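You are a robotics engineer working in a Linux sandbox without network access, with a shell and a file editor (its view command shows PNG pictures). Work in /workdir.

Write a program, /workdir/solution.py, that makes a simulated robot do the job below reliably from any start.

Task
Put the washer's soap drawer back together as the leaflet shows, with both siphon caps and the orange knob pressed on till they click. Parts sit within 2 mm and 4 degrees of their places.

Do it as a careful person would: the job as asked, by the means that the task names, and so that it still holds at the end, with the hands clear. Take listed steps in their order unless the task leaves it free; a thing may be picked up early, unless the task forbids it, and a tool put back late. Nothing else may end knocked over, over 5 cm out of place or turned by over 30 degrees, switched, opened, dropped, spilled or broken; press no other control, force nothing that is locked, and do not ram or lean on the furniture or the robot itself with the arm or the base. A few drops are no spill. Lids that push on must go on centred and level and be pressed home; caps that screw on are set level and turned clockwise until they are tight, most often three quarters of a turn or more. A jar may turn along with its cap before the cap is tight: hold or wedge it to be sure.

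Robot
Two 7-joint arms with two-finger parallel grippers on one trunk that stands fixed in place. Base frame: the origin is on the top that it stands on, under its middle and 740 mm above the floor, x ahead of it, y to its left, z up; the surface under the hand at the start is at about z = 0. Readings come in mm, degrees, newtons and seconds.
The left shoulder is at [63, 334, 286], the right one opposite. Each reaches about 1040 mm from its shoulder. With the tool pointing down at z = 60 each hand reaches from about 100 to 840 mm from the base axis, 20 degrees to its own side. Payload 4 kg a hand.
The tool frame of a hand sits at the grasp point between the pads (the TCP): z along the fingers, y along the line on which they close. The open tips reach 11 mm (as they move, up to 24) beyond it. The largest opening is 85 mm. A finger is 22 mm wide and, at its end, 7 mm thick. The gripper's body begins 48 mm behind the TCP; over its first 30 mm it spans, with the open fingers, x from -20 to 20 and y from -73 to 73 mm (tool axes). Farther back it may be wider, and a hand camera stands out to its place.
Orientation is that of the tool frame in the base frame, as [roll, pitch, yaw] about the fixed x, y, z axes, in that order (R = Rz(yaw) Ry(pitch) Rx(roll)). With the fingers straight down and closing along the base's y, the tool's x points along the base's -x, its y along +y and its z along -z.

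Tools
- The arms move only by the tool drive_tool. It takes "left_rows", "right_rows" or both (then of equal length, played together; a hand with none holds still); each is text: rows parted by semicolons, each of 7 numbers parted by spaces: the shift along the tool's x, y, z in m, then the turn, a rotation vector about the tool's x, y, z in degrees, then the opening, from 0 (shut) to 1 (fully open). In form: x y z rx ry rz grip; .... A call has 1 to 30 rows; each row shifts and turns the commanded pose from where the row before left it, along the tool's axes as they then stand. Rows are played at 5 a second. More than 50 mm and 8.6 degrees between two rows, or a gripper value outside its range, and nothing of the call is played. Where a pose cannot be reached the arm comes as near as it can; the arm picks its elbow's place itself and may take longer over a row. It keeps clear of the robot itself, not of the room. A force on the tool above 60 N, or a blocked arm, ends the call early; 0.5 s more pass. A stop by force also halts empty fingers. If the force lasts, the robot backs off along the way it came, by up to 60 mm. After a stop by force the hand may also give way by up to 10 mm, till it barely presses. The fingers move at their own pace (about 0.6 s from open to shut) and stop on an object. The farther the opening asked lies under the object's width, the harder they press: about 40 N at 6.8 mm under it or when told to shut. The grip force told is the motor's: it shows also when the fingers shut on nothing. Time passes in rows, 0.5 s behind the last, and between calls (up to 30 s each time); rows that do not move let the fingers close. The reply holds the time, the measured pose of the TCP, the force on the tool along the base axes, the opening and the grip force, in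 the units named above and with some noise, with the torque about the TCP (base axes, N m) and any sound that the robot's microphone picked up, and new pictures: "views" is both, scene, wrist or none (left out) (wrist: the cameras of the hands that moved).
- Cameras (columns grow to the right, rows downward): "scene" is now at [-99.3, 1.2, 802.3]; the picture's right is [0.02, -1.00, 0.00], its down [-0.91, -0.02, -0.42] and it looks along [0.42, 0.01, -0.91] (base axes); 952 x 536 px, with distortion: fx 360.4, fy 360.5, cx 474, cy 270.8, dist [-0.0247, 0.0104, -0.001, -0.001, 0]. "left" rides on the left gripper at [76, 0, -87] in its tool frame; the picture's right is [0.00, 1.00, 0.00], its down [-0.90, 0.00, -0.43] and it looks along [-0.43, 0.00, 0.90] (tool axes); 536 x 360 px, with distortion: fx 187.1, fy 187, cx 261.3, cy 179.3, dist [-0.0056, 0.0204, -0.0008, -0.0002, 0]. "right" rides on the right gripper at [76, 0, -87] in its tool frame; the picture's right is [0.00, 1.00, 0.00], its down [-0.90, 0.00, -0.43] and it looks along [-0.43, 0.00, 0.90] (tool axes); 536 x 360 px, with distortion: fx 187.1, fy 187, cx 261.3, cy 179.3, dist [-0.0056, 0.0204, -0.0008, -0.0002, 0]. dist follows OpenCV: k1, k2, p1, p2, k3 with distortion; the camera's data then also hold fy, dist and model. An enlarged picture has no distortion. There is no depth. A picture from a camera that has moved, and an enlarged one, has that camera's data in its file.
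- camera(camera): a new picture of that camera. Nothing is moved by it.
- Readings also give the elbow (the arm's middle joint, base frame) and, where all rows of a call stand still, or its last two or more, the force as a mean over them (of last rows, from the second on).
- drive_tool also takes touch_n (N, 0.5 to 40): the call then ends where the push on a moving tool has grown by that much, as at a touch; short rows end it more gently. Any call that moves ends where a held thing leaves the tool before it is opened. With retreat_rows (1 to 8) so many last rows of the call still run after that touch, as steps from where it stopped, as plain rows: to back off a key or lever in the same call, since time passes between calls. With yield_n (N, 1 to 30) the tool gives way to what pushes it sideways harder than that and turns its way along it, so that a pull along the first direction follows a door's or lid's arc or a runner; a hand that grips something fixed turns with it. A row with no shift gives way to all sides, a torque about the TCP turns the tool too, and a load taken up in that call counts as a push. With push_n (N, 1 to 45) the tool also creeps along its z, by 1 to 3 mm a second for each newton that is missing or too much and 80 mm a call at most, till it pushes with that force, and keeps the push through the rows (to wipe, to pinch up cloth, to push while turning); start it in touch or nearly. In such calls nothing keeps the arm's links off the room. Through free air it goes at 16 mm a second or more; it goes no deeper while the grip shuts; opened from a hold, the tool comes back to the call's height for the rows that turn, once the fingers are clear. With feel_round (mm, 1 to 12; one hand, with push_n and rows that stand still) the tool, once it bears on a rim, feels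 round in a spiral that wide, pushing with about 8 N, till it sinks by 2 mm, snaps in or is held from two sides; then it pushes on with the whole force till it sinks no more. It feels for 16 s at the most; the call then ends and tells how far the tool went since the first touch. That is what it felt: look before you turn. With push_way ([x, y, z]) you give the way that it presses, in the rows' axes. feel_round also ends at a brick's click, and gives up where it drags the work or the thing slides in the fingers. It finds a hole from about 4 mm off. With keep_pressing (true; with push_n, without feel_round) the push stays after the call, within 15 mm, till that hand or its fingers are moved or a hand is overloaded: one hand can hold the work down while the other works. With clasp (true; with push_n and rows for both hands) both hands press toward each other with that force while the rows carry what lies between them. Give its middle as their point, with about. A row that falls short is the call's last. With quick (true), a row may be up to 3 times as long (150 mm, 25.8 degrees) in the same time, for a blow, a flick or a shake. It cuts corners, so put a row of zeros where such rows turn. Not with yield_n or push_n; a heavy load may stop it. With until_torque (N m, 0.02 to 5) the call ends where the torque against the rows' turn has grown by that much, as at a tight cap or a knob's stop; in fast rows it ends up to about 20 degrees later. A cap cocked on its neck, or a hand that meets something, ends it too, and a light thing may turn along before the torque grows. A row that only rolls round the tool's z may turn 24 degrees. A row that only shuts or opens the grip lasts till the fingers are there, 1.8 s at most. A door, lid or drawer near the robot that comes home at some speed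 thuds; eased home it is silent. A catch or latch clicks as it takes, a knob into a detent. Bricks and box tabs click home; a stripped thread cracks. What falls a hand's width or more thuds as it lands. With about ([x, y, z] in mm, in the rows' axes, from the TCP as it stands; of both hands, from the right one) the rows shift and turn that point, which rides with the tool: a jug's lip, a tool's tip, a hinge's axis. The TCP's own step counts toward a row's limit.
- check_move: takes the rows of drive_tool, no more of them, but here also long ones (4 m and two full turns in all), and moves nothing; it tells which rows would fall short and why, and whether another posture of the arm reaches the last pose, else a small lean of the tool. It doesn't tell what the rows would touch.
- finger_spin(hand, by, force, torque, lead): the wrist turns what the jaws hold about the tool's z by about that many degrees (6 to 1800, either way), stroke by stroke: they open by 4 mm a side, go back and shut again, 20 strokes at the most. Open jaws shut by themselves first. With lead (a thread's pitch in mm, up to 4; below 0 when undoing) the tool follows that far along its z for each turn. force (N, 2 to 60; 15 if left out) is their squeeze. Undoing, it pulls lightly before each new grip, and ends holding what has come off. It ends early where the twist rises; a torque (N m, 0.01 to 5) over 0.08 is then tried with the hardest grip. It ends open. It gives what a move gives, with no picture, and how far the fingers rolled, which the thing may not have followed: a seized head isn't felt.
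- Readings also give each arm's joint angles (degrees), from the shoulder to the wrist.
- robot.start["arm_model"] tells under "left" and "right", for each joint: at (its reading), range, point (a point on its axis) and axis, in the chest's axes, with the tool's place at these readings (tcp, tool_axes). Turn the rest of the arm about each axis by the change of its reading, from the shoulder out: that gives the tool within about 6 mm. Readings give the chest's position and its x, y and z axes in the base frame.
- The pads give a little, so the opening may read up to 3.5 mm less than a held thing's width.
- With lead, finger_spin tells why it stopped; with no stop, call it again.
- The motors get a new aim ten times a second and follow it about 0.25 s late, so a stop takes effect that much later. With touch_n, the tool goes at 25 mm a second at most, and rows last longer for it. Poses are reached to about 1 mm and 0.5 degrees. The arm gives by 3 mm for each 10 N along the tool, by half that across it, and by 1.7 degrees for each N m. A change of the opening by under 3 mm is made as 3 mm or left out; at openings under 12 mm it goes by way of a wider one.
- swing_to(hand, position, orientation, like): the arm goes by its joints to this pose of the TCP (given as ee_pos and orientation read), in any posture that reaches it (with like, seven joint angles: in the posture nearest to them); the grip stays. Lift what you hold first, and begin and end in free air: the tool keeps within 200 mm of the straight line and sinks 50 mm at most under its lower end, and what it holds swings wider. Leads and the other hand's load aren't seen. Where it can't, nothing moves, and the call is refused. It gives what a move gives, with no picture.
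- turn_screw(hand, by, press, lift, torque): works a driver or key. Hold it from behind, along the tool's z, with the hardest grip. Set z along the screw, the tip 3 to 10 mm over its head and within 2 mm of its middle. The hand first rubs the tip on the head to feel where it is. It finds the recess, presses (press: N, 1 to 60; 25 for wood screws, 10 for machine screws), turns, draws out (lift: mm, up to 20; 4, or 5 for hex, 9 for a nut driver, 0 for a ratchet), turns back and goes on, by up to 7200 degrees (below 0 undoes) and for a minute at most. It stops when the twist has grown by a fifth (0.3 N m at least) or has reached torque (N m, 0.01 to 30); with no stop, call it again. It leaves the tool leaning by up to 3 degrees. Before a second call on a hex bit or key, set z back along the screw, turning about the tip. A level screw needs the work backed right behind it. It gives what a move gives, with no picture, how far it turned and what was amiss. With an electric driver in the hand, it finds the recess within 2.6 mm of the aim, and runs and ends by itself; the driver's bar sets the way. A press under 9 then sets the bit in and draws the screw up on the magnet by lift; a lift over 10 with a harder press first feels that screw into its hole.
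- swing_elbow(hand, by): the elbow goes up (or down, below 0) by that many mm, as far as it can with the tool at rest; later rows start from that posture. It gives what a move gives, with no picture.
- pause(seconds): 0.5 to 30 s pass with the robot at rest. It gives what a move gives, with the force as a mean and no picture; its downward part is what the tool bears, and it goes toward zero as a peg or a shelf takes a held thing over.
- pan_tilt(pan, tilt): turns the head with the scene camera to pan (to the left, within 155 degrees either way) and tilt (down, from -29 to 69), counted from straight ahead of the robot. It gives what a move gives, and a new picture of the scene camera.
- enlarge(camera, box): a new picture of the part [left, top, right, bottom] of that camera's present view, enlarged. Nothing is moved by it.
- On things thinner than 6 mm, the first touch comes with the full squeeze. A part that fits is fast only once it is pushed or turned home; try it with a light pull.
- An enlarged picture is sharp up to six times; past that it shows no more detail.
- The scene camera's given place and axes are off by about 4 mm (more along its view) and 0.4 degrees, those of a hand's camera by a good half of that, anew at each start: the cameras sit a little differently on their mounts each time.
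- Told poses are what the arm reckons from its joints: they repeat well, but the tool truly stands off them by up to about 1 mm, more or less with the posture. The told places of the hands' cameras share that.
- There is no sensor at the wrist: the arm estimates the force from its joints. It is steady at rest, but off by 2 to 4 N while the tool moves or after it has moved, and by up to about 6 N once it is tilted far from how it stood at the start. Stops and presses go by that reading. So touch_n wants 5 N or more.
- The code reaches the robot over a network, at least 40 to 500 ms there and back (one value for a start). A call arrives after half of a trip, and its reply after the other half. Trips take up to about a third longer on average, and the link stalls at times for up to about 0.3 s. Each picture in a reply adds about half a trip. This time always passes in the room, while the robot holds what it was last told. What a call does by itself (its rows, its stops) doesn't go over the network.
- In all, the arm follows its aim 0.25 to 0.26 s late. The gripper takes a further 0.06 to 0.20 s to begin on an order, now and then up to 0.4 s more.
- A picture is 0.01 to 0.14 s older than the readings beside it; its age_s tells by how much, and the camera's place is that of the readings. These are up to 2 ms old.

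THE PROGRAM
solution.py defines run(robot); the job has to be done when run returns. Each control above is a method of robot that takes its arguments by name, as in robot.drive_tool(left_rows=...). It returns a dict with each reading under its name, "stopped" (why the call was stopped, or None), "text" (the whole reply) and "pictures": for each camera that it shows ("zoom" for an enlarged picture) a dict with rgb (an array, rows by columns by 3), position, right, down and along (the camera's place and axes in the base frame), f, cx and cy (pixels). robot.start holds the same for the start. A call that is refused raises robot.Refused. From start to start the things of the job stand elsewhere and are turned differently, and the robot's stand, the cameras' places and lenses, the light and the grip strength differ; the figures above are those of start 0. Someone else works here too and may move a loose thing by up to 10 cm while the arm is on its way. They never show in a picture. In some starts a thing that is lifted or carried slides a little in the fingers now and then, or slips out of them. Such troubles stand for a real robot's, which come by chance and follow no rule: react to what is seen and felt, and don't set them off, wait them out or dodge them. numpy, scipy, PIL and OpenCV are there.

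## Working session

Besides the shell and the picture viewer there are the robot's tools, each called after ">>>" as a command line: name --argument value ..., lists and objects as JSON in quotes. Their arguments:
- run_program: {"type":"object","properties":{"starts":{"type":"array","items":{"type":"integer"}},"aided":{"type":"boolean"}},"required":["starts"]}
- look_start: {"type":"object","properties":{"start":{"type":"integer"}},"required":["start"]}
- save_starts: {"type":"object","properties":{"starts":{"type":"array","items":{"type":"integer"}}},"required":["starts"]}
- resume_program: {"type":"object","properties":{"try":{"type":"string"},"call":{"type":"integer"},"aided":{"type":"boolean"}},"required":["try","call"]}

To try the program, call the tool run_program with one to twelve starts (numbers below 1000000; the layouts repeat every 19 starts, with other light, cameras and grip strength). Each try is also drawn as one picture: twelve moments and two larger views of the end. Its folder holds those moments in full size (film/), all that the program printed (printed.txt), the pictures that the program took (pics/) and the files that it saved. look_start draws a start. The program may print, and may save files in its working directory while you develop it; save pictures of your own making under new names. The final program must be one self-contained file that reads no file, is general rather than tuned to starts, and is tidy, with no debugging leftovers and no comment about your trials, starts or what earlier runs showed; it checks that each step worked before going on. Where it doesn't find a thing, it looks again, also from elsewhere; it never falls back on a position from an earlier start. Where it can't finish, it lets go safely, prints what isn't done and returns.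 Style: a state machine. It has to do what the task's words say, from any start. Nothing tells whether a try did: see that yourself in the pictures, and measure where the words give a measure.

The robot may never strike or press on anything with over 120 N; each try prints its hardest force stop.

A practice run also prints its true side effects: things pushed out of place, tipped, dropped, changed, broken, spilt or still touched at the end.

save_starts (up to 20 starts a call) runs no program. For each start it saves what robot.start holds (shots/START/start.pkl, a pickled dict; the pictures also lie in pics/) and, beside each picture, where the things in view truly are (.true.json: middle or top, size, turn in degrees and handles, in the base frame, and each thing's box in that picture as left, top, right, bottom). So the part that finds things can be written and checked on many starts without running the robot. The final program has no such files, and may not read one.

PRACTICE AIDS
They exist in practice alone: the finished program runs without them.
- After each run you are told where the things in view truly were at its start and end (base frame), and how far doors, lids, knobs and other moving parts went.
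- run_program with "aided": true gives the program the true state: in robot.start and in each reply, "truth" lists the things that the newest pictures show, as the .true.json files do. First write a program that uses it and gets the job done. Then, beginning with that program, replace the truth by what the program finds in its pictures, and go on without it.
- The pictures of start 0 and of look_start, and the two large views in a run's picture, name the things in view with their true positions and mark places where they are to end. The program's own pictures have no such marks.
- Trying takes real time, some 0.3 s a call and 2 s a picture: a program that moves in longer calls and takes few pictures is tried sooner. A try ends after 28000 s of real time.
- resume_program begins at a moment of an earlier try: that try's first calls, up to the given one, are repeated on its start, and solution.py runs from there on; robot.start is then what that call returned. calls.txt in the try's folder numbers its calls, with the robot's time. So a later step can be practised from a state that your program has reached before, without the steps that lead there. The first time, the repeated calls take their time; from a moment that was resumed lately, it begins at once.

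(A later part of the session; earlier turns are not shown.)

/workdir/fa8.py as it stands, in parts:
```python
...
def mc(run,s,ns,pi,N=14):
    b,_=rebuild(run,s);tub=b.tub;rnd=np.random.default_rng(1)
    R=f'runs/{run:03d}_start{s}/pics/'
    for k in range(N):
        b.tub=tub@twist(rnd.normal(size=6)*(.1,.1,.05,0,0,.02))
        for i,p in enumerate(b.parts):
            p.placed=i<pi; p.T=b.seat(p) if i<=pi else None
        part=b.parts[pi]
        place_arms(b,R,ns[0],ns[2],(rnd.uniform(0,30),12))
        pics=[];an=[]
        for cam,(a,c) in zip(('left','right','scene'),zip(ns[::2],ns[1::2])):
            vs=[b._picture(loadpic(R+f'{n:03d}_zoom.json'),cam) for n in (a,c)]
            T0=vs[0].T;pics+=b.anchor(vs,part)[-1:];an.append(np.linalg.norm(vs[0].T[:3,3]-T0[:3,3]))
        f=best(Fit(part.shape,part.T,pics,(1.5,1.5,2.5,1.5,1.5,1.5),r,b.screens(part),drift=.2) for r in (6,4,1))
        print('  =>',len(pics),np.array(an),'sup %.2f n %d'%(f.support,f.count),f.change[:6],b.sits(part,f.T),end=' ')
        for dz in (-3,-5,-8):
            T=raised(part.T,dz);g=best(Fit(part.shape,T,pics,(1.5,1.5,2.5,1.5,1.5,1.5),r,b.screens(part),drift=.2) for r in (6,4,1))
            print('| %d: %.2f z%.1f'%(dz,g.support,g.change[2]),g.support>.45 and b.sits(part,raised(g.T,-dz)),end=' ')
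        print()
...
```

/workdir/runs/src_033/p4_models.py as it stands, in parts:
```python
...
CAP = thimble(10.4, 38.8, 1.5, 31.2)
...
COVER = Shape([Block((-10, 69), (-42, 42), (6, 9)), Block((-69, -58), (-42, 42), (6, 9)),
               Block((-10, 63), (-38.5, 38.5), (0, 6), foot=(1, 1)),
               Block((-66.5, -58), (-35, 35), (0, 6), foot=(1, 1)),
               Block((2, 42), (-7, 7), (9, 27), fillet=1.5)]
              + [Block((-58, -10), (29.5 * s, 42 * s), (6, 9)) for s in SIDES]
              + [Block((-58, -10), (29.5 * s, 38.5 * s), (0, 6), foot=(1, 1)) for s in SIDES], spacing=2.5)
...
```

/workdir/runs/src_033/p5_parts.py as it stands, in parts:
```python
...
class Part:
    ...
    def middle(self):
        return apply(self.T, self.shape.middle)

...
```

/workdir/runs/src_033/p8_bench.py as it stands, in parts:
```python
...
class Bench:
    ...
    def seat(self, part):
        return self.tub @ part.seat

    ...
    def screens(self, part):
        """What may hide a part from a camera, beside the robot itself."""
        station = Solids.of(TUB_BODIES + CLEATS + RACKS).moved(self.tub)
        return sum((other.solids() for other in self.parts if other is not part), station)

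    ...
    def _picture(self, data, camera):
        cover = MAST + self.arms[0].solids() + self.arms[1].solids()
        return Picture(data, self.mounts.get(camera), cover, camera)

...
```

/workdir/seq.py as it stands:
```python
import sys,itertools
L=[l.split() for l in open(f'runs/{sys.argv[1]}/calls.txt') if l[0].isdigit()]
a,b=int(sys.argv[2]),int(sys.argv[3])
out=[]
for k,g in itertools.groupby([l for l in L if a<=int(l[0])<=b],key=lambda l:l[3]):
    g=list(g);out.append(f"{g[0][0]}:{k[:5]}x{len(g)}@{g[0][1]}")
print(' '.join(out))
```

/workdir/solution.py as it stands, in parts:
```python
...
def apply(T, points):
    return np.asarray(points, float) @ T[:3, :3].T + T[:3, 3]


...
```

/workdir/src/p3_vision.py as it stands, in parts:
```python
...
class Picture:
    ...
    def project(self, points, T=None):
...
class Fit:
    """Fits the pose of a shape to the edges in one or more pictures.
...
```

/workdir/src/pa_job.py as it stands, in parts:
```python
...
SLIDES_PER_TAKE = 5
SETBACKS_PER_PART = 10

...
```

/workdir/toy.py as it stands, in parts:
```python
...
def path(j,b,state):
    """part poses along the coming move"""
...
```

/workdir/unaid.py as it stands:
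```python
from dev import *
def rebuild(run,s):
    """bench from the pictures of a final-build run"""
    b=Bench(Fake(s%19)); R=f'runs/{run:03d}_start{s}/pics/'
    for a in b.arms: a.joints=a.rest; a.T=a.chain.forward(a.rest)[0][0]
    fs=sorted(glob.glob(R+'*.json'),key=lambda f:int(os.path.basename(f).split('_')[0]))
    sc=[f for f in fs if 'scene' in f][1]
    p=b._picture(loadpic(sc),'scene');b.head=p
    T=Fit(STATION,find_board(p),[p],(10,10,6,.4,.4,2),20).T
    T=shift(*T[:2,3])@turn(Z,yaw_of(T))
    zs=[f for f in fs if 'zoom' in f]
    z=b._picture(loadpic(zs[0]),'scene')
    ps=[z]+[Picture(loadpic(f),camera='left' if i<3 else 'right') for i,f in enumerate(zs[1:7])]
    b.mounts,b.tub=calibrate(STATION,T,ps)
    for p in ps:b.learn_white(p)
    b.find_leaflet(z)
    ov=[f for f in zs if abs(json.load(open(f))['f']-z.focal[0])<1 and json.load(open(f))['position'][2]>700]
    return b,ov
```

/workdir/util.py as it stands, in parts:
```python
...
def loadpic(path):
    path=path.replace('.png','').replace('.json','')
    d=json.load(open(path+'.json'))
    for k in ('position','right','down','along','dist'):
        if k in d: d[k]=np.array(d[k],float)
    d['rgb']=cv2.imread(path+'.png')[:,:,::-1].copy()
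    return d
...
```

View /workdir/mo.png

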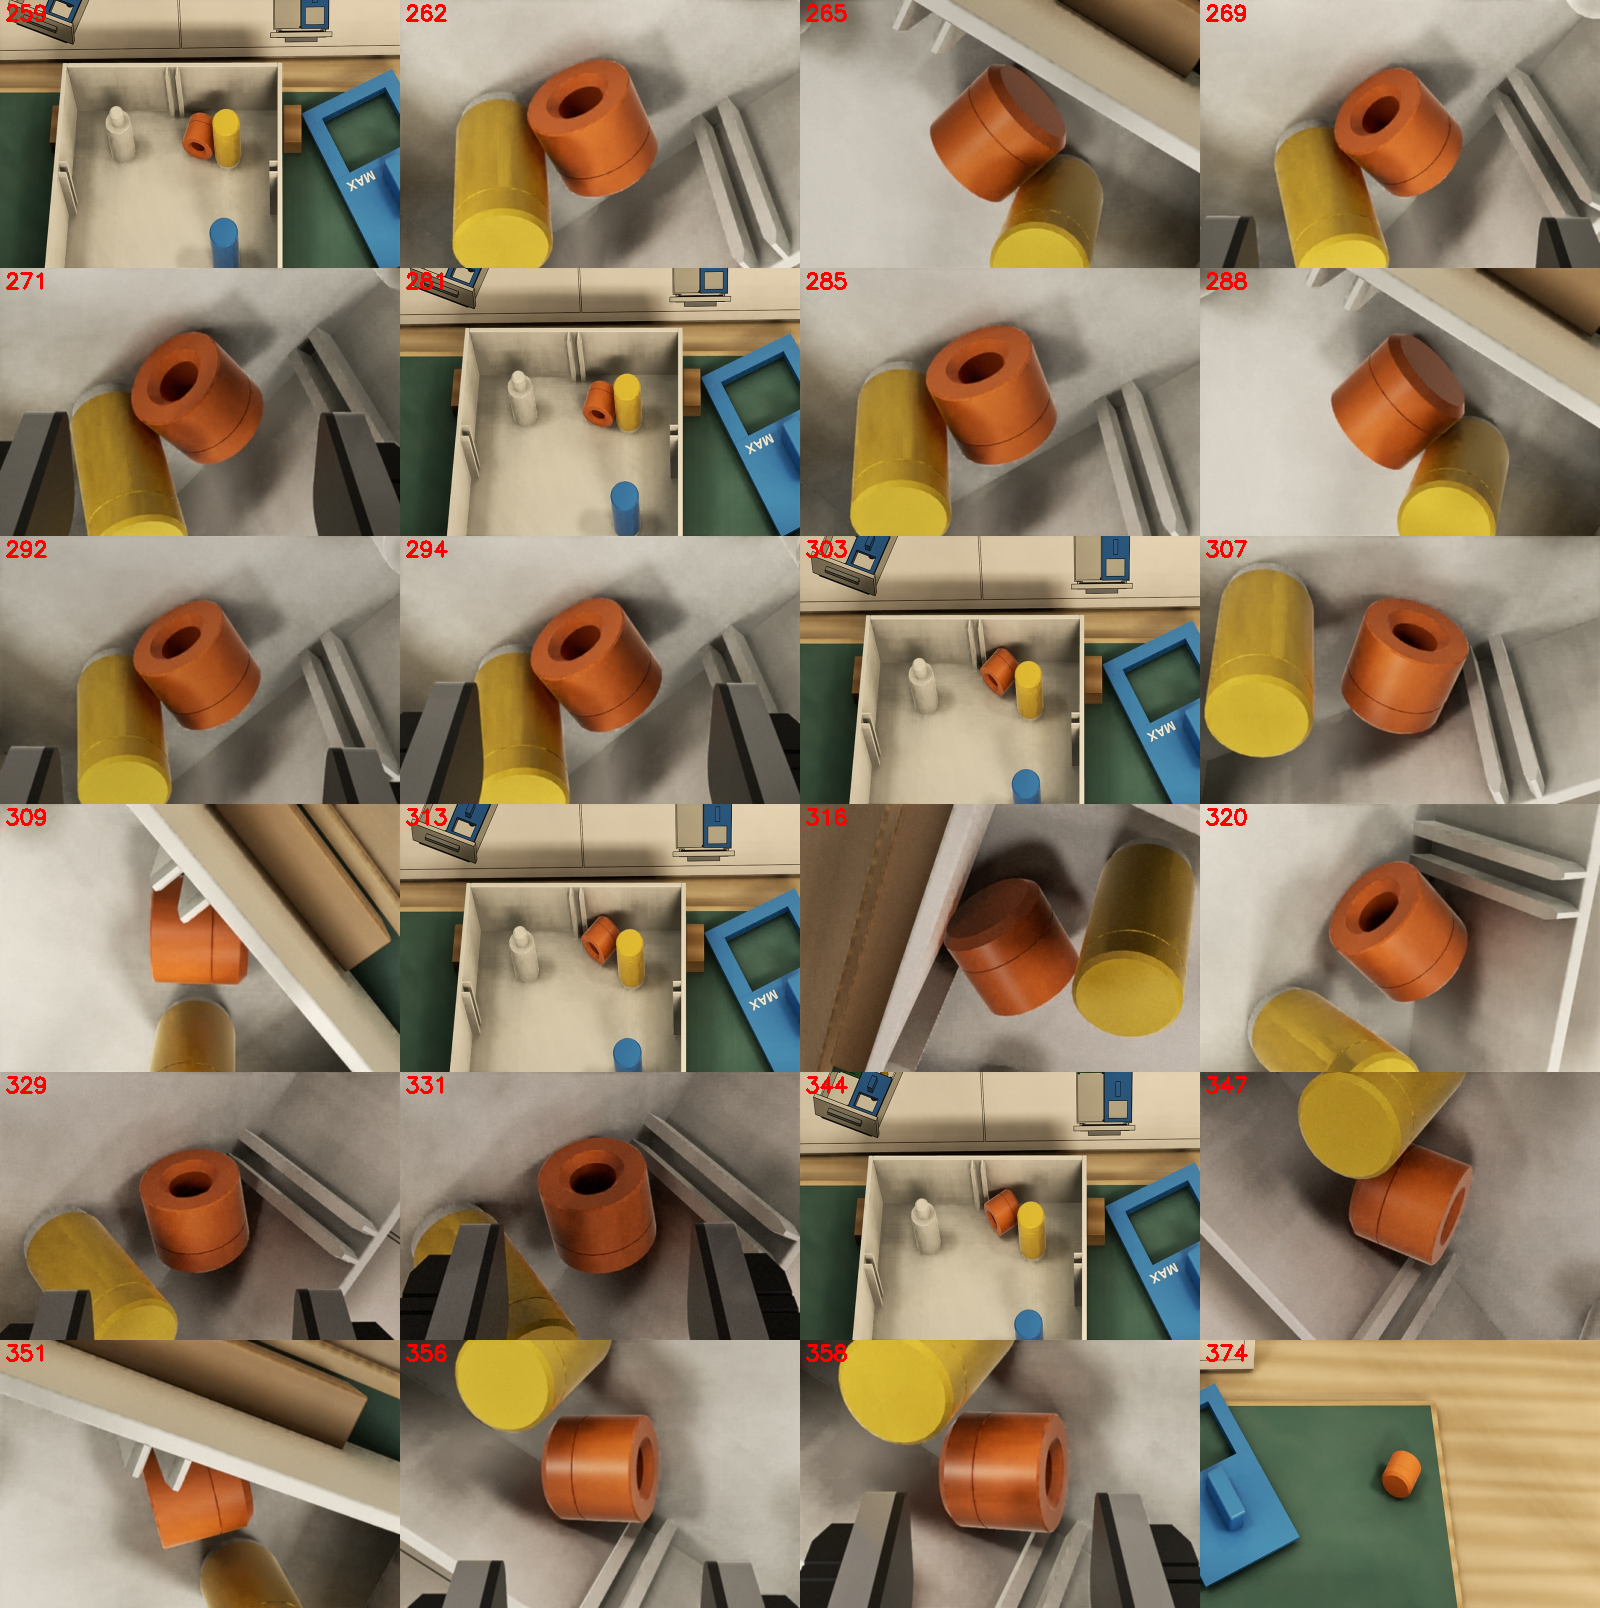

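```bash
cd /workdir && sed -i 's/^SETBACKS_PER_PART = 10/SETBACKS_PER_PART = 15/' src/pa_job.py && ./build.sh final && diff runs/final_033.py solution.py; awk 'length>120' solution.py | head; cp solution.py runs/final_035.py; cp -r src runs/src_035; md5sum solution.py
```

```text
  2290  13937 112885 solution.py
536,537c536,537
<     for reach, slack in ((12, (6, 6, 6, 0.7, 0.7, 1.0)), (3, (1.5, 1.5, 1.5, 0.3, 0.3, 0.3))):
<         fits = [Fit(shape, unpack(state)[1], [p], slack, reach) for p in pictures]
---
>     for reach in (30, 15, 7, 3):
>         fits = [Fit(shape, unpack(state)[1], [p], (reach / 2, reach / 2, 1.5, 0.3, 0.3, 0.3), reach) for p in pictures]
1823c1823
< SETBACKS_PER_PART = 10
---
> SETBACKS_PER_PART = 15
1968c1968,1969
<         fit = Fit(part.shape, part.T, pictures, (1.5, 1.5, 2.5, 1.5, 1.5, 1.5), 5, self.bench.screens(part), drift=0.2)
---
>         spread, screens = (1.5, 1.5, 2.5, 1.5, 1.5, 1.5), self.bench.screens(part)
>         fit = best(Fit(part.shape, part.T, pictures, spread, reach, screens, drift=0.2) for reach in (6, 4, 1))
62bd6a36a451a5fc537e8ff79a1c67df  solution.py
```

>>> run_program --starts '[1000,1019,1020,1021,1022,1023,1024,1025,1026,1027,1028,1029]'

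```text
start 1000: the program ran to its end; ended at 1106 s after 621 calls; force stops 0; side effects: none; picture: runs/035_start1000/film.png
truly, at the start (base frame, mm): long grey divider middle [320.0, 115.0, 34.0], turned -90.0 degrees; short white divider middle [365.0, 225.0, 34.0], turned -90.0 degrees; green liquid gate middle [265.0, 225.0, 41.0], turned -90.0 degrees; blue softener cover middle [362.0, -235.0, 23.0], turned -90.0 degrees; white drawer front middle [222.0, -300.0, 45.0], turned -90.0 degrees; blue siphon cap middle [497.0, -415.0, 10.0], turned -73.0 degrees; yellow siphon cap middle [366.0, -336.0, 19.0], turned 95.0 degrees; orange release knob middle [344.0, -449.0, 12.0], turned -5.0 degrees; soap drawer leaflet middle [590.0, -64.0, 133.0], turned -91.0 degrees; soap drawer tub middle [319.0, -60.0, 37.0], turned -90.0 degrees; green work board middle [320.0, -60.0, 12.0], turned -90.0 degrees
truly, at the end (base frame, mm): long grey divider middle [331.0, -60.0, 38.0], turned -90.0 degrees; short white divider middle [360.0, -102.0, 38.0], turned -90.0 degrees; green liquid gate middle [361.0, -18.0, 45.0], turned -90.0 degrees; blue softener cover middle [291.0, -102.0, 72.0], turned -90.0 degrees; white drawer front middle [203.0, -61.0, 48.0], turned -90.0 degrees; blue siphon cap middle [318.0, -103.0, 37.0], turned -1.0 degrees; yellow siphon cap middle [399.0, -103.0, 37.0], turned 180.0 degrees; orange release knob middle [405.0, -19.0, 60.0], turned 74.0 degrees
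orange knob: it slipped out of the fingers
orange knob: it slipped out of the fingers
orange knob: it slipped out of the fingers
orange knob: it slipped out of the fingers
The soap drawer is together.

start 1019: the program ran to its end; ended at 901 s after 502 calls; force stops 0; side effects: none; picture: runs/035_start1019/film.png
truly, at the start (base frame, mm): long grey divider middle [320.0, 115.0, 34.0], turned -90.0 degrees; short white divider middle [365.0, 225.0, 34.0], turned -90.0 degrees; green liquid gate middle [265.0, 225.0, 41.0], turned -90.0 degrees; blue softener cover middle [362.0, -235.0, 23.0], turned -90.0 degrees; white drawer front middle [222.0, -300.0, 45.0], turned -90.0 degrees; blue siphon cap middle [497.0, -415.0, 10.0], turned -73.0 degrees; yellow siphon cap middle [366.0, -336.0, 19.0], turned 95.0 degrees; orange release knob middle [344.0, -449.0, 12.0], turned -5.0 degrees; soap drawer leaflet middle [590.0, -64.0, 133.0], turned -91.0 degrees; soap drawer tub middle [319.0, -60.0, 37.0], turned -90.0 degrees; green work board middle [320.0, -60.0, 12.0], turned -90.0 degrees
truly, at the end (base frame, mm): long grey divider middle [331.0, -60.0, 38.0], turned -90.0 degrees; short white divider middle [360.0, -102.0, 38.0], turned -90.0 degrees; green liquid gate middle [361.0, -18.0, 45.0], turned -90.0 degrees; blue softener cover middle [291.0, -101.0, 72.0], turned -90.0 degrees; white drawer front middle [203.0, -60.0, 48.0], turned -90.0 degrees; blue siphon cap middle [318.0, -102.0, 37.0], turned 0.0 degrees; yellow siphon cap middle [399.0, -103.0, 37.0], turned -179.0 degrees; orange release knob middle [405.0, -19.0, 60.0], turned 69.0 degrees
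The soap drawer is together.

start 1020: the program ran to its end; ended at 781 s after 486 calls; force stops 0; side effects: none; picture: runs/035_start1020/film.png
truly, at the start (base frame, mm): long grey divider middle [270.0, 165.0, 34.0], turned -90.0 degrees; short white divider middle [315.0, 275.0, 34.0], turned -90.0 degrees; green liquid gate middle [215.0, 275.0, 41.0], turned -90.0 degrees; blue softener cover middle [346.0, -185.0, 23.0], turned -122.0 degrees; white drawer front middle [172.0, -250.0, 45.0], turned -90.0 degrees; blue siphon cap middle [341.0, -411.0, 10.0], turned -67.0 degrees; yellow siphon cap middle [247.0, -402.0, 10.0], turned -76.0 degrees; orange release knob middle [420.0, -377.0, 11.0], turned -157.0 degrees; soap drawer leaflet middle [540.0, -10.0, 133.0], turned -90.0 degrees; soap drawer tub middle [269.0, -10.0, 37.0], turned -90.0 degrees; green work board middle [270.0, -10.0, 12.0], turned -90.0 degrees
truly, at the end (base frame, mm): long grey divider middle [281.0, -10.0, 38.0], turned -90.0 degrees; short white divider middle [310.0, -52.0, 38.0], turned -90.0 degrees; green liquid gate middle [311.0, 32.0, 45.0], turned -90.0 degrees; blue softener cover middle [241.0, -52.0, 72.0], turned -90.0 degrees; white drawer front middle [153.0, -11.0, 48.0], turned -90.0 degrees; yellow siphon cap middle [350.0, -52.0, 37.0], turned -173.0 degrees; orange release knob middle [355.0, 32.0, 60.0], turned -136.0 degrees
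short divider: it slipped out of the fingers
The soap drawer is together.

start 1021: the program ran to its end; ended at 825 s after 513 calls; force stops 0; side effects: none; picture: runs/035_start1021/film.png
truly, at the start (base frame, mm): long grey divider middle [320.0, 215.0, 34.0], turned -90.0 degrees; short white divider middle [365.0, 325.0, 34.0], turned -90.0 degrees; green liquid gate middle [265.0, 325.0, 41.0], turned -90.0 degrees; blue softener cover middle [336.0, -132.0, 23.0], turned -78.0 degrees; white drawer front middle [232.0, -305.0, 45.0], turned 27.0 degrees; blue siphon cap middle [425.0, -343.0, 10.0], turned -129.0 degrees; yellow siphon cap middle [387.0, -217.0, 19.0], turned 88.0 degrees; orange release knob middle [453.0, -215.0, 20.0], turned 99.0 degrees; soap drawer leaflet middle [576.0, 105.0, 133.0], turned -89.0 degrees; soap drawer tub middle [319.0, 40.0, 37.0], turned -90.0 degrees; green work board middle [320.0, 40.0, 12.0], turned -90.0 degrees
truly, at the end (base frame, mm): long grey divider middle [330.0, 39.0, 38.0], turned -90.0 degrees; short white divider middle [361.0, -2.0, 38.0], turned -90.0 degrees; green liquid gate middle [360.0, 81.0, 45.0], turned -90.0 degrees; blue softener cover middle [291.0, -2.0, 72.0], turned -90.0 degrees; white drawer front middle [202.0, 39.0, 48.0], turned -90.0 degrees; blue siphon cap middle [318.0, -2.0, 37.0], turned 180.0 degrees; yellow siphon cap middle [399.0, -2.0, 37.0], turned -90.0 degrees; orange release knob middle [404.0, 82.0, 60.0], turned 80.0 degrees
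short divider: it slipped out of the fingers
The soap drawer is together.

start 1022: the program ran to its end; ended at 884 s after 550 calls; force stops 0; side effects: none; picture: runs/035_start1022/film.png
truly, at the start (base frame, mm): long grey divider middle [270.0, 215.0, 34.0], turned -90.0 degrees; short white divider middle [315.0, 325.0, 34.0], turned -90.0 degrees; green liquid gate middle [215.0, 325.0, 41.0], turned -90.0 degrees; blue softener cover middle [312.0, -135.0, 23.0], turned -90.0 degrees; white drawer front middle [172.0, -200.0, 45.0], turned -90.0 degrees; blue siphon cap middle [316.0, -234.0, 19.0], turned -117.0 degrees; yellow siphon cap middle [402.0, -301.0, 19.0], turned -2.0 degrees; orange release knob middle [242.0, -307.0, 20.0], turned -123.0 degrees; soap drawer leaflet middle [535.0, 54.0, 133.0], turned -91.0 degrees; soap drawer tub middle [269.0, 40.0, 37.0], turned -90.0 degrees; green work board middle [270.0, 40.0, 12.0], turned -90.0 degrees
truly, at the end (base frame, mm): long grey divider middle [280.0, 40.0, 38.0], turned -90.0 degrees; short white divider middle [310.0, -2.0, 38.0], turned -90.0 degrees; green liquid gate middle [309.0, 82.0, 45.0], turned -90.0 degrees; blue softener cover middle [240.0, -2.0, 72.0], turned -90.0 degrees; white drawer front middle [151.0, 40.0, 48.0], turned -90.0 degrees; blue siphon cap middle [267.0, -2.0, 37.0], turned 90.0 degrees; yellow siphon cap middle [348.0, -2.0, 37.0], turned -180.0 degrees; orange release knob middle [354.0, 82.0, 60.0], turned -173.0 degrees
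blue siphon cap: it has been moved
orange knob: it slipped out of the fingers
The soap drawer is together.

start 1023: the program ran to its end; ended at 897 s after 477 calls; force stops 0; side effects: none; picture: runs/035_start1023/film.png
truly, at the start (base frame, mm): long grey divider middle [320.0, 165.0, 34.0], turned -90.0 degrees; short white divider middle [365.0, 275.0, 34.0], turned -90.0 degrees; green liquid gate middle [265.0, 275.0, 41.0], turned -90.0 degrees; blue softener cover middle [362.0, -185.0, 23.0], turned -90.0 degrees; white drawer front middle [187.0, -240.0, 45.0], turned -95.0 degrees; blue siphon cap middle [435.0, -297.0, 19.0], turned -32.0 degrees; yellow siphon cap middle [346.0, -269.0, 19.0], turned 29.0 degrees; orange release knob middle [384.0, -429.0, 11.0], turned 114.0 degrees; soap drawer leaflet middle [581.0, -50.0, 133.0], turned -91.0 degrees; soap drawer tub middle [319.0, -10.0, 37.0], turned -90.0 degrees; green work board middle [320.0, -10.0, 12.0], turned -90.0 degrees
truly, at the end (base frame, mm): long grey divider middle [331.0, -10.0, 38.0], turned -90.0 degrees; short white divider middle [361.0, -52.0, 38.0], turned -90.0 degrees; green liquid gate middle [361.0, 32.0, 45.0], turned -90.0 degrees; blue softener cover middle [291.0, -52.0, 72.0], turned -90.0 degrees; white drawer front middle [204.0, -11.0, 48.0], turned -90.0 degrees; blue siphon cap middle [319.0, -52.0, 37.0], turned 180.0 degrees; yellow siphon cap middle [400.0, -52.0, 37.0], turned 179.0 degrees; orange release knob middle [405.0, 32.0, 60.0], turned 139.0 degrees
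The soap drawer is together.

start 1024: the program ran to its end; ended at 1077 s after 617 calls; force stops 0; side effects: none; picture: runs/035_start1024/film.png
truly, at the start (base frame, mm): long grey divider middle [353.0, 292.0, 15.0], turned -143.0 degrees; short white divider middle [365.0, 375.0, 34.0], turned -90.0 degrees; green liquid gate middle [265.0, 375.0, 41.0], turned -90.0 degrees; blue softener cover middle [388.0, -78.0, 23.0], turned 116.0 degrees; white drawer front middle [222.0, -150.0, 45.0], turned -90.0 degrees; blue siphon cap middle [323.0, -193.0, 19.0], turned 37.0 degrees; yellow siphon cap middle [443.0, -178.0, 19.0], turned 0.0 degrees; orange release knob middle [352.0, -246.0, 20.0], turned 14.0 degrees; soap drawer tub middle [319.0, 90.0, 37.0], turned -90.0 degrees; soap drawer leaflet middle [583.0, 91.0, 133.0], turned -89.0 degrees; green work board middle [320.0, 90.0, 12.0], turned -90.0 degrees
truly, at the end (base frame, mm): long grey divider middle [330.0, 91.0, 38.0], turned -90.0 degrees; short white divider middle [360.0, 49.0, 38.0], turned -90.0 degrees; green liquid gate middle [360.0, 132.0, 45.0], turned -90.0 degrees; blue softener cover middle [290.0, 48.0, 72.0], turned -90.0 degrees; white drawer front middle [202.0, 91.0, 48.0], turned -90.0 degrees; yellow siphon cap middle [399.0, 49.0, 37.0], turned 91.0 degrees; orange release knob middle [404.0, 133.0, 60.0], turned 12.0 degrees; navy hand towel middle [462.0, -746.0, 384.0], its own corners [[450.0, -548.0, 210.0], [454.0, -935.0, 219.0], [466.0, -946.0, 212.0], [478.0, -568.0, 219.0]], 6% lying open
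blue siphon cap: it slipped out of the fingers
blue siphon cap: there is no room for the fingers
blue siphon cap: there is no room for the fingers
blue siphon cap: there is no room for the fingers
blue siphon cap: there is no room for the fingers
blue siphon cap: there is no room for the fingers
blue siphon cap: laid down to be taken anew
The soap drawer is together.

start 1025: the program ran to its end; ended at 846 s after 522 calls; force stops 0; side effects: none; picture: runs/035_start1025/film.png
truly, at the start (base frame, mm): long grey divider middle [270.0, 265.0, 34.0], turned -90.0 degrees; short white divider middle [315.0, 375.0, 34.0], turned -90.0 degrees; green liquid gate middle [215.0, 375.0, 41.0], turned -90.0 degrees; blue softener cover middle [285.0, -103.0, 23.0], turned 90.0 degrees; white drawer front middle [172.0, -150.0, 45.0], turned -90.0 degrees; blue siphon cap middle [397.0, -165.0, 19.0], turned 139.0 degrees; yellow siphon cap middle [347.0, -316.0, 10.0], turned -173.0 degrees; orange release knob middle [239.0, -183.0, 20.0], turned -73.0 degrees; soap drawer leaflet middle [541.0, 67.0, 133.0], turned -92.0 degrees; soap drawer tub middle [269.0, 90.0, 37.0], turned -90.0 degrees; green work board middle [270.0, 90.0, 12.0], turned -90.0 degrees
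truly, at the end (base frame, mm): long grey divider middle [280.0, 89.0, 38.0], turned -90.0 degrees; short white divider middle [310.0, 47.0, 38.0], turned -90.0 degrees; green liquid gate middle [311.0, 131.0, 45.0], turned -90.0 degrees; blue softener cover middle [241.0, 48.0, 72.0], turned -90.0 degrees; white drawer front middle [152.0, 89.0, 48.0], turned -90.0 degrees; blue siphon cap middle [268.0, 47.0, 37.0], turned 180.0 degrees; yellow siphon cap middle [349.0, 47.0, 37.0], turned -90.0 degrees; orange release knob middle [354.0, 131.0, 60.0], turned -41.0 degrees; navy hand towel middle [412.0, -746.0, 384.0], its own corners [[400.0, -548.0, 210.0], [404.0, -935.0, 219.0], [416.0, -946.0, 212.0], [428.0, -568.0, 219.0]], 6% lying open
The soap drawer is together.

start 1026: the program ran to its end; ended at 796 s after 523 calls; force stops 0; side effects: none; picture: runs/035_start1026/film.png
truly, at the start (base frame, mm): long grey divider middle [320.0, 265.0, 34.0], turned -90.0 degrees; short white divider middle [365.0, 375.0, 34.0], turned -90.0 degrees; green liquid gate middle [265.0, 375.0, 41.0], turned -90.0 degrees; blue softener cover middle [362.0, -85.0, 23.0], turned -90.0 degrees; white drawer front middle [148.0, -148.0, 41.0], turned 109.0 degrees; blue siphon cap middle [339.0, -157.0, 19.0], turned 132.0 degrees; yellow siphon cap middle [402.0, -293.0, 10.0], turned 41.0 degrees; orange release knob middle [388.0, -227.0, 20.0], turned 60.0 degrees; soap drawer leaflet middle [584.0, 101.0, 133.0], turned -91.0 degrees; soap drawer tub middle [319.0, 90.0, 37.0], turned -90.0 degrees; green work board middle [320.0, 90.0, 12.0], turned -90.0 degrees
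truly, at the end (base frame, mm): long grey divider middle [331.0, 90.0, 38.0], turned -90.0 degrees; short white divider middle [361.0, 49.0, 38.0], turned -90.0 degrees; green liquid gate middle [361.0, 132.0, 45.0], turned -90.0 degrees; blue softener cover middle [291.0, 49.0, 72.0], turned -90.0 degrees; white drawer front middle [202.0, 91.0, 48.0], turned -90.0 degrees; yellow siphon cap middle [399.0, 48.0, 37.0], turned -74.0 degrees; orange release knob middle [404.0, 132.0, 60.0], turned 41.0 degrees; navy hand towel middle [462.0, -746.0, 384.0], its own corners [[450.0, -548.0, 210.0], [454.0, -935.0, 219.0], [467.0, -946.0, 212.0], [478.0, -568.0, 219.0]], 6% lying open
The soap drawer is together.

start 1027: the program ran to its end; ended at 894 s after 548 calls; force stops 0; side effects: none; picture: runs/035_start1027/film.png
truly, at the start (base frame, mm): long grey divider middle [320.0, 215.0, 34.0], turned -90.0 degrees; short white divider middle [365.0, 325.0, 34.0], turned -90.0 degrees; green liquid gate middle [265.0, 325.0, 41.0], turned -90.0 degrees; blue softener cover middle [362.0, -135.0, 23.0], turned -90.0 degrees; white drawer front middle [222.0, -200.0, 45.0], turned -90.0 degrees; blue siphon cap middle [424.0, -358.0, 10.0], turned -94.0 degrees; yellow siphon cap middle [518.0, -335.0, 10.0], turned 172.0 degrees; orange release knob middle [377.0, -236.0, 20.0], turned 26.0 degrees; soap drawer leaflet middle [581.0, 54.0, 133.0], turned -92.0 degrees; soap drawer tub middle [319.0, 40.0, 37.0], turned -90.0 degrees; green work board middle [320.0, 40.0, 12.0], turned -90.0 degrees
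truly, at the end (base frame, mm): long grey divider middle [330.0, 40.0, 38.0], turned -90.0 degrees; short white divider middle [360.0, -2.0, 38.0], turned 90.0 degrees; green liquid gate middle [360.0, 82.0, 45.0], turned -90.0 degrees; blue softener cover middle [290.0, -1.0, 72.0], turned -90.0 degrees; white drawer front middle [202.0, 40.0, 48.0], turned -90.0 degrees; blue siphon cap middle [317.0, -2.0, 37.0], turned 30.0 degrees; yellow siphon cap middle [398.0, -2.0, 37.0], turned -136.0 degrees; orange release knob middle [404.0, 82.0, 60.0], turned 60.0 degrees
orange knob: it slipped out of the fingers
short divider: it slipped out of the fingers
The soap drawer is together.

start 1028: the program ran to its end; ended at 998 s after 496 calls; force stops 0; side effects: none; picture: runs/035_start1028/film.png
truly, at the start (base frame, mm): long grey divider middle [320.0, 165.0, 34.0], turned -90.0 degrees; short white divider middle [365.0, 275.0, 34.0], turned -90.0 degrees; green liquid gate middle [265.0, 275.0, 41.0], turned -90.0 degrees; blue softener cover middle [362.0, -185.0, 23.0], turned -90.0 degrees; white drawer front middle [222.0, -250.0, 45.0], turned -90.0 degrees; blue siphon cap middle [315.0, -256.0, 19.0], turned 91.0 degrees; yellow siphon cap middle [352.0, -267.0, 19.0], turned 164.0 degrees; orange release knob middle [445.0, -311.0, 20.0], turned 126.0 degrees; soap drawer leaflet middle [590.0, -5.0, 133.0], turned -89.0 degrees; soap drawer tub middle [319.0, -10.0, 37.0], turned -90.0 degrees; green work board middle [320.0, -10.0, 12.0], turned -90.0 degrees
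truly, at the end (base frame, mm): long grey divider middle [331.0, -10.0, 38.0], turned -90.0 degrees; short white divider middle [361.0, -52.0, 38.0], turned -90.0 degrees; green liquid gate middle [361.0, 32.0, 45.0], turned -90.0 degrees; blue softener cover middle [291.0, -51.0, 72.0], turned -90.0 degrees; white drawer front middle [203.0, -10.0, 48.0], turned -90.0 degrees; blue siphon cap middle [319.0, -52.0, 37.0], turned -180.0 degrees; yellow siphon cap middle [400.0, -52.0, 37.0], turned 119.0 degrees; orange release knob middle [405.0, 32.0, 60.0], turned 128.0 degrees
The soap drawer is together.

start 1029: the program ran to its end; ended at 1061 s after 599 calls; force stops 0; side effects: none; picture: runs/035_start1029/film.png
truly, at the start (base frame, mm): long grey divider middle [272.0, 251.0, 15.0], turned -82.0 degrees; short white divider middle [315.0, 325.0, 34.0], turned -90.0 degrees; green liquid gate middle [215.0, 325.0, 41.0], turned -90.0 degrees; blue softener cover middle [376.0, -157.0, 23.0], turned -173.0 degrees; white drawer front middle [172.0, -200.0, 45.0], turned -90.0 degrees; blue siphon cap middle [341.0, -298.0, 19.0], turned -165.0 degrees; yellow siphon cap middle [388.0, -351.0, 10.0], turned 142.0 degrees; orange release knob middle [243.0, -315.0, 20.0], turned 17.0 degrees; soap drawer leaflet middle [540.0, 47.0, 133.0], turned -90.0 degrees; soap drawer tub middle [269.0, 40.0, 37.0], turned -90.0 degrees; green work board middle [270.0, 40.0, 12.0], turned -90.0 degrees
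truly, at the end (base frame, mm): long grey divider middle [281.0, 40.0, 38.0], turned -90.0 degrees; short white divider middle [311.0, -2.0, 38.0], turned -90.0 degrees; green liquid gate middle [311.0, 82.0, 45.0], turned -90.0 degrees; blue softener cover middle [241.0, -1.0, 72.0], turned -90.0 degrees; white drawer front middle [153.0, 40.0, 48.0], turned -90.0 degrees; yellow siphon cap middle [349.0, -2.0, 37.0], turned -180.0 degrees; orange release knob middle [354.0, 82.0, 60.0], turned 5.0 degrees
blue siphon cap: laid down to be taken anew
long divider: it slipped out of the fingers
The soap drawer is together.
```

```bash
cd /workdir && md5sum solution.py runs/final_035.py runs/035_start1029/solution.py && ls runs/035_start1029/film | tr '\n' ' ' && python3 - <<'EOF'
import cv2,glob,numpy as np
ims=[]
for s in [1000]+list(range(1019,1030)):
    f=sorted(glob.glob(f'runs/035_start{s}/pics/*_zoom.png'))[-1]
    im=cv2.resize(cv2.imread(f),(476,268),interpolation=cv2.INTER_AREA)
    cv2.putText(im,str(s),(5,22),0,.7,(0,0,255),2);ims.append(im)
cv2.imwrite('ends.png',np.vstack([np.hstack(ims[k:k+3]) for k in range(0,12,3)]))
EOF
echo; python3 seq.py 035_start1024 100 300; ls runs/035_start1024/pics | grep zoom.json | tr '\n' ' ' | sed 's/_zoom.json//g' | cut -c150-520
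```

```text
62bd6a36a451a5fc537e8ff79a1c67df  solution.py
62bd6a36a451a5fc537e8ff79a1c67df  runs/final_035.py
62bd6a36a451a5fc537e8ff79a1c67df  runs/035_start1029/solution.py
00_0s.png 01_38s.png 02_83s.png 03_114s.png 04_166s.png 05_237s.png 06_344s.png 07_484s.png 08_667s.png 09_782s.png 10_916s.png 11_1061s.png 
100:swingx1@183.7 101:enlarx3@183.7 104:drivex1@191.1 105:swingx3@193.9 108:enlarx1@200.5 109:drivex1@203.0 110:enlarx1@203.1 111:drivex4@206.7 115:swingx3@213.8 118:drivex1@220.4 119:swingx1@223.7 120:enlarx2@223.7 122:swingx2@231.8 124:enlarx1@234.2 125:swingx1@237.2 126:enlarx1@237.2 127:drivex1@249.2 128:swingx1@252.2 129:enlarx2@252.3 131:swingx2@261.6 133:enlarx1@264.4 134:swingx1@269.4 135:enlarx1@269.5 136:drivex1@281.1 137:swingx1@284.1 138:enlarx2@284.2 140:swingx2@294.4 142:enlarx1@297.3 143:swingx3@300.6 146:enlarx1@306.5 147:drivex1@317.9 148:swingx1@321.0 149:enlarx2@321.0 151:swingx2@330.6 153:enlarx1@333.9 154:swingx3@337.4 157:enlarx1@343.8 158:drivex1@355.5 159:swingx1@358.9 160:enlarx2@358.9 162:swingx3@368.1 165:enlarx1@372.1 166:swingx4@374.3 170:enlarx1@382.5 171:drivex1@394.4 172:swingx1@397.4 173:enlarx2@397.4 175:swingx2@406.3 177:enlarx1@409.1 178:swingx2@413.9 180:enlarx1@418.4 181:drivex1@430.2 182:swingx5@431.9 187:enlarx1@442.3 188:drivex1@444.7 189:enlarx1@444.7 190:drivex5@445.6 195:swingx3@458.4 198:drivex6@467.3 204:swingx1@481.8 205:enlarx2@481.9 207:swingx2@489.7 209:enlarx1@492.9 210:swingx3@496.2 213:enlarx1@501.9 214:drivex1@504.1 215:swingx1@506.3 216:enlarx1@506.4 217:drivex1@508.8 218:enlarx1@508.9 219:drivex4@512.3 223:swingx1@520.1 224:drivex1@521.9 225:swingx1@525.4 226:drivex1@526.2 227:enlarx6@526.2 233:drivex7@528.7 240:enlarx6@533.3 246:drivex16@534.9 262:enlarx6@560.5 268:swingx2@564.6 270:enlarx2@567.9 272:swingx2@575.6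 274:enlarx1@578.8 275:swingx3@582.3 278:enlarx1@588.1 279:drivex1@590.5 280:swingx1@592.7 281:enlarx1@592.7 282:drivex1@595.1 283:enlarx1@595.2 284:drivex4@598.6 288:swingx1@607.0 289:drivex1@608.8 290:swingx1@612.2 291:drivex1@612.9 292:enlarx6@613.0 298:drivex3@615.5
13 114 117 118 119 124 125 126 132 135 146 147 151 153 157 158 162 164 168 169 173 177 181 182 185 190 194 195 199 205 209 210 213 217 225 227 244 245 249 253 256 258 268 269 270 271 272 273 281 282 283 284 285 286 304 305 306 307 308 309 312 313 317 321 324 326 336 337 338 339 340 341 346 347 348 349 350 351 362 363 364 365 366 367 371 372 373 375 376 377 380 381 382 
```

View /workdir/ends.png

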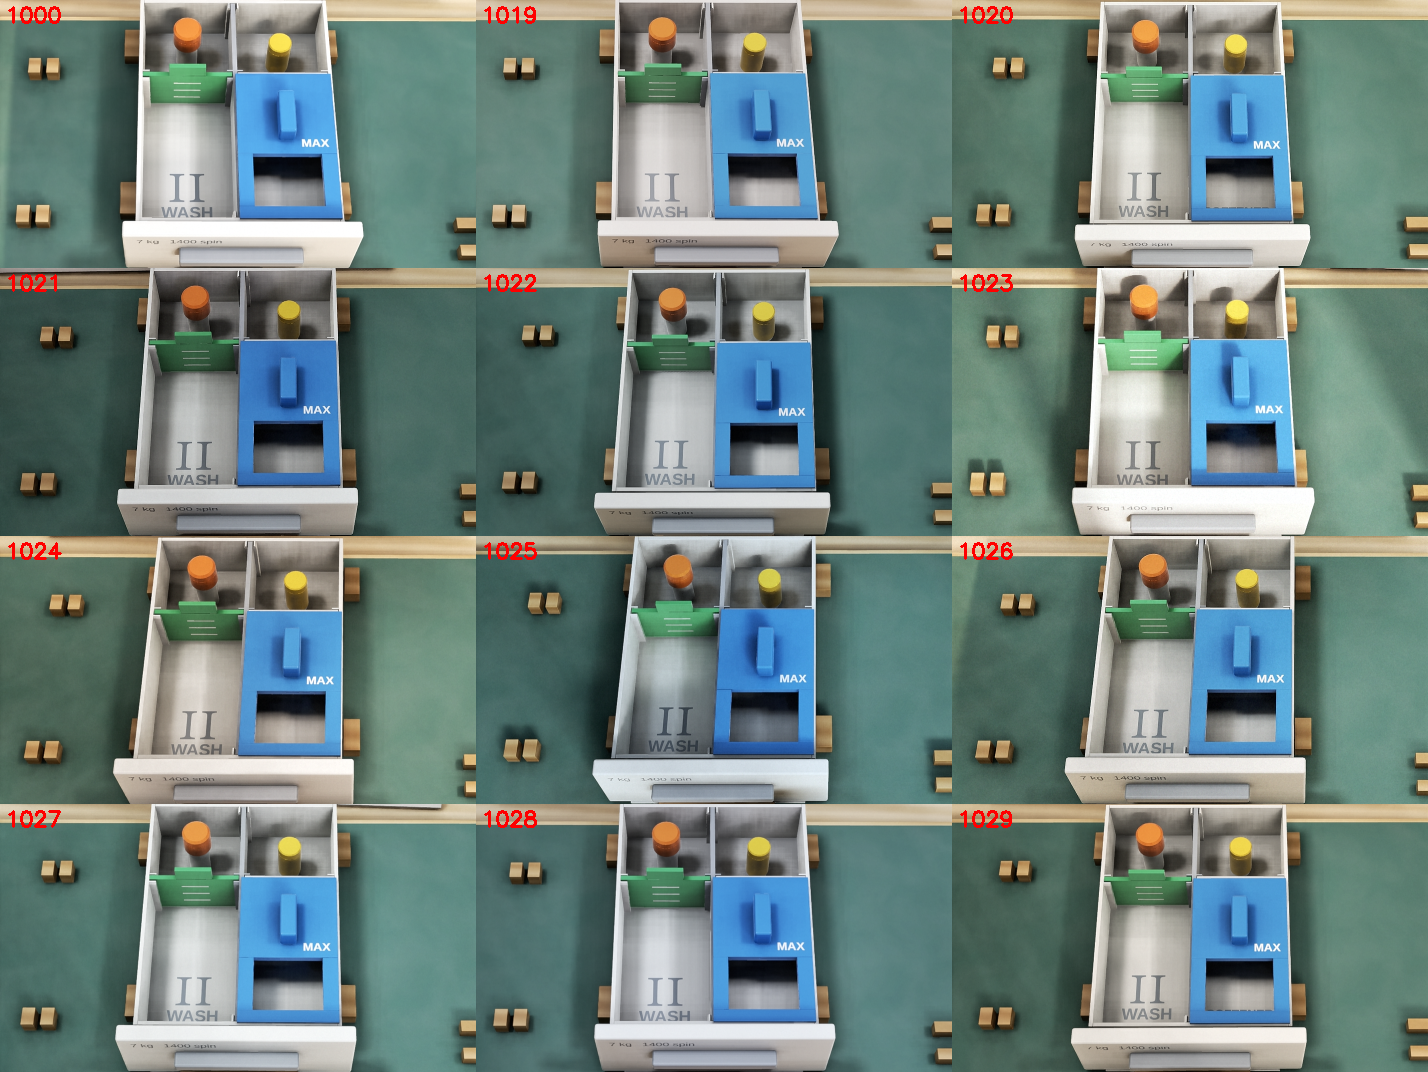

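```bash
cd /workdir && cat > bc.py <<'EOF'
from unaid import *
ims=[]
def tile(im,text):
    im=cv2.resize(im,(400,268),interpolation=cv2.INTER_AREA);cv2.putText(im,text,(5,20),0,.6,(255,0,0),2);ims.append(im)
for s in (1020,1024,1026,1029):
    b,ov=rebuild(35,s);cap,cover=b.parts[1],b.parts[6]
    for i,p in enumerate(b.parts): p.T=b.seat(p) if i<6 else None
    for f in ov[::-1]:
        p=b._picture(loadpic(f),'scene');t=Fit(CAP,b.seat(cap),[p],(1.5,1.5,2.5,1,1,1),3,b.screens(cap))
        c=Fit(COVER,b.seat(cover),[p],(1,1,1,1,1,1),1)
        if t.support>.5 and c.support<.5: break
    u=p.project(cap.middle()).astype(int)
    print(s,os.path.basename(f),'support %.2f'%t.support,'off seat',t.change[:3])
    tile(p.rgb[u[1]-45:u[1]+45,u[0]-67:u[0]+67],f'{s} before the cover')
for n in (147,151,217,227):
    tile(cv2.imread(f'runs/035_start1024/pics/{n}_zoom.png')[:,:,::-1].copy(),f'1024 #{n}')
cv2.imwrite('mo.png',np.vstack([np.hstack(ims[:4]),np.hstack(ims[4:])])[:,:,::-1])
EOF
python3 bc.py; for s in 1000 $(seq 1019 1029); do echo "$s slips $(grep -c slipped runs/035_start$s/printed.txt) laid $(grep -c 'laid down' runs/035_start$s/printed.txt) doubt $(grep -c 'does not' runs/035_start$s/printed.txt)"; done
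```

```text
1020 008_zoom.json support 0.56 off seat [0.16 1.27 0.15]
1024 008_zoom.json support 0.36 off seat [-0.25  1.39 -0.13]
1026 008_zoom.json support 0.39 off seat [-0.38  1.4  -0.37]
1029 008_zoom.json support 0.48 off seat [-0.91 -0.79 -1.04]
1000 slips 4 laid 0 doubt 0
1019 slips 0 laid 0 doubt 0
1020 slips 1 laid 0 doubt 0
1021 slips 1 laid 0 doubt 0
1022 slips 1 laid 0 doubt 0
1023 slips 0 laid 0 doubt 0
1024 slips 1 laid 1 doubt 0
1025 slips 0 laid 0 doubt 0
1026 slips 0 laid 0 doubt 0
1027 slips 2 laid 0 doubt 0
1028 slips 0 laid 0 doubt 0
1029 slips 1 laid 1 doubt 0
```

View /workdir/mo.png

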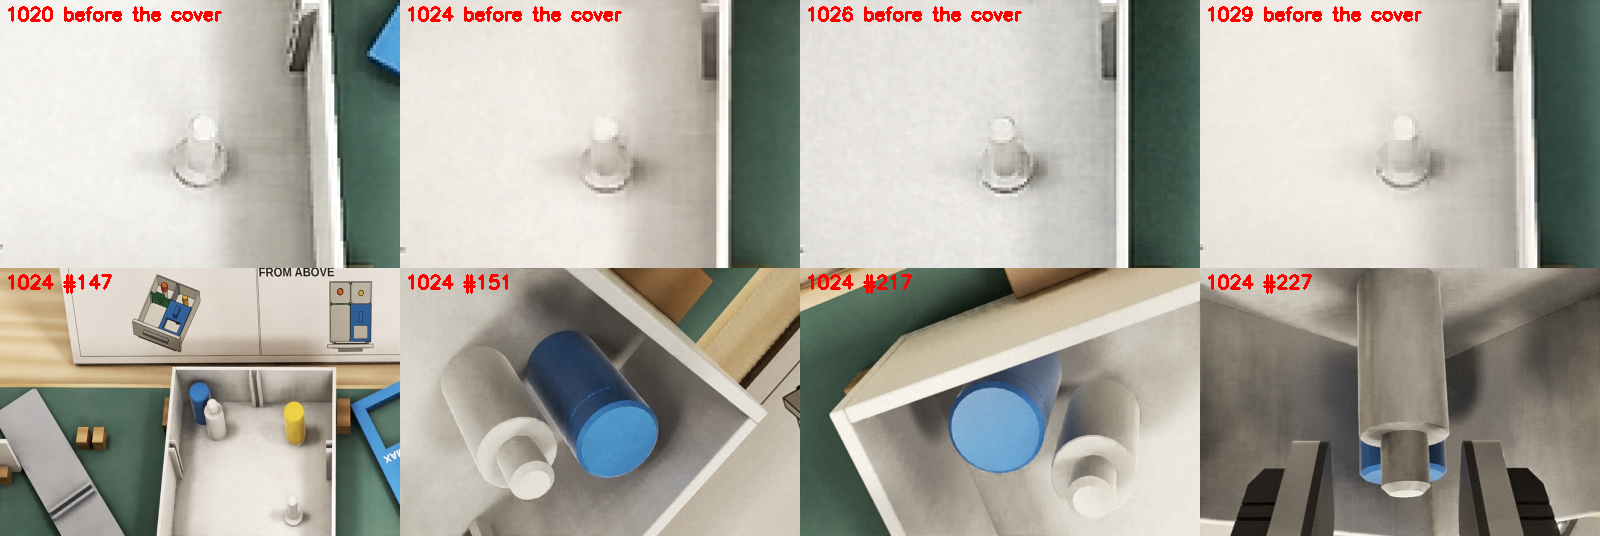

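```bash
cd /workdir && cat > bc.py <<'EOF'
from unaid import *
ims=[]
for s in (1020,1024,1026,1029):
    b,ov=rebuild(35,s);cap=b.parts[1]
    for i,p in enumerate(b.parts): p.T=b.seat(p) if i<6 else None
    for f in ov[::-1]:
        p=b._picture(loadpic(f),'scene')
        u=p.project(apply(b.tub,[(5,-70,67),(5,-15,67)])).astype(int);c=p.rgb[u[:,1],u[:,0]].astype(float)
        if np.all(c[:,2]<1.25*c[:,0]): break
    t=Fit(CAP,b.seat(cap),[p],(1.5,1.5,2.5,1,1,1),3,b.screens(cap))
    print(s,os.path.basename(f),'of',os.path.basename(ov[-1]),'support %.2f'%t.support,'off seat',t.change[:3])
    u=p.project(cap.middle()).astype(int)
    im=cv2.resize(p.rgb[u[1]-67:u[1]+67,u[0]-100:u[0]+100],(400,268),interpolation=cv2.INTER_CUBIC)
    cv2.putText(im,f'{s} #{os.path.basename(f)[:3]}',(5,20),0,.6,(255,0,0),2);ims.append(im)
cv2.imwrite('mo.png',np.hstack(ims)[:,:,::-1])
EOF
python3 bc.py; md5sum solution.py
```

```text
1020 008_zoom.json of 008_zoom.json support 0.56 off seat [0.16 1.27 0.15]
1024 008_zoom.json of 008_zoom.json support 0.36 off seat [-0.25  1.39 -0.13]
1026 445_zoom.json of 504_zoom.json support 0.86 off seat [ 0.19 -0.03  0.54]
1029 008_zoom.json of 008_zoom.json support 0.48 off seat [-0.91 -0.79 -1.04]
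62bd6a36a451a5fc537e8ff79a1c67df  solution.py
```

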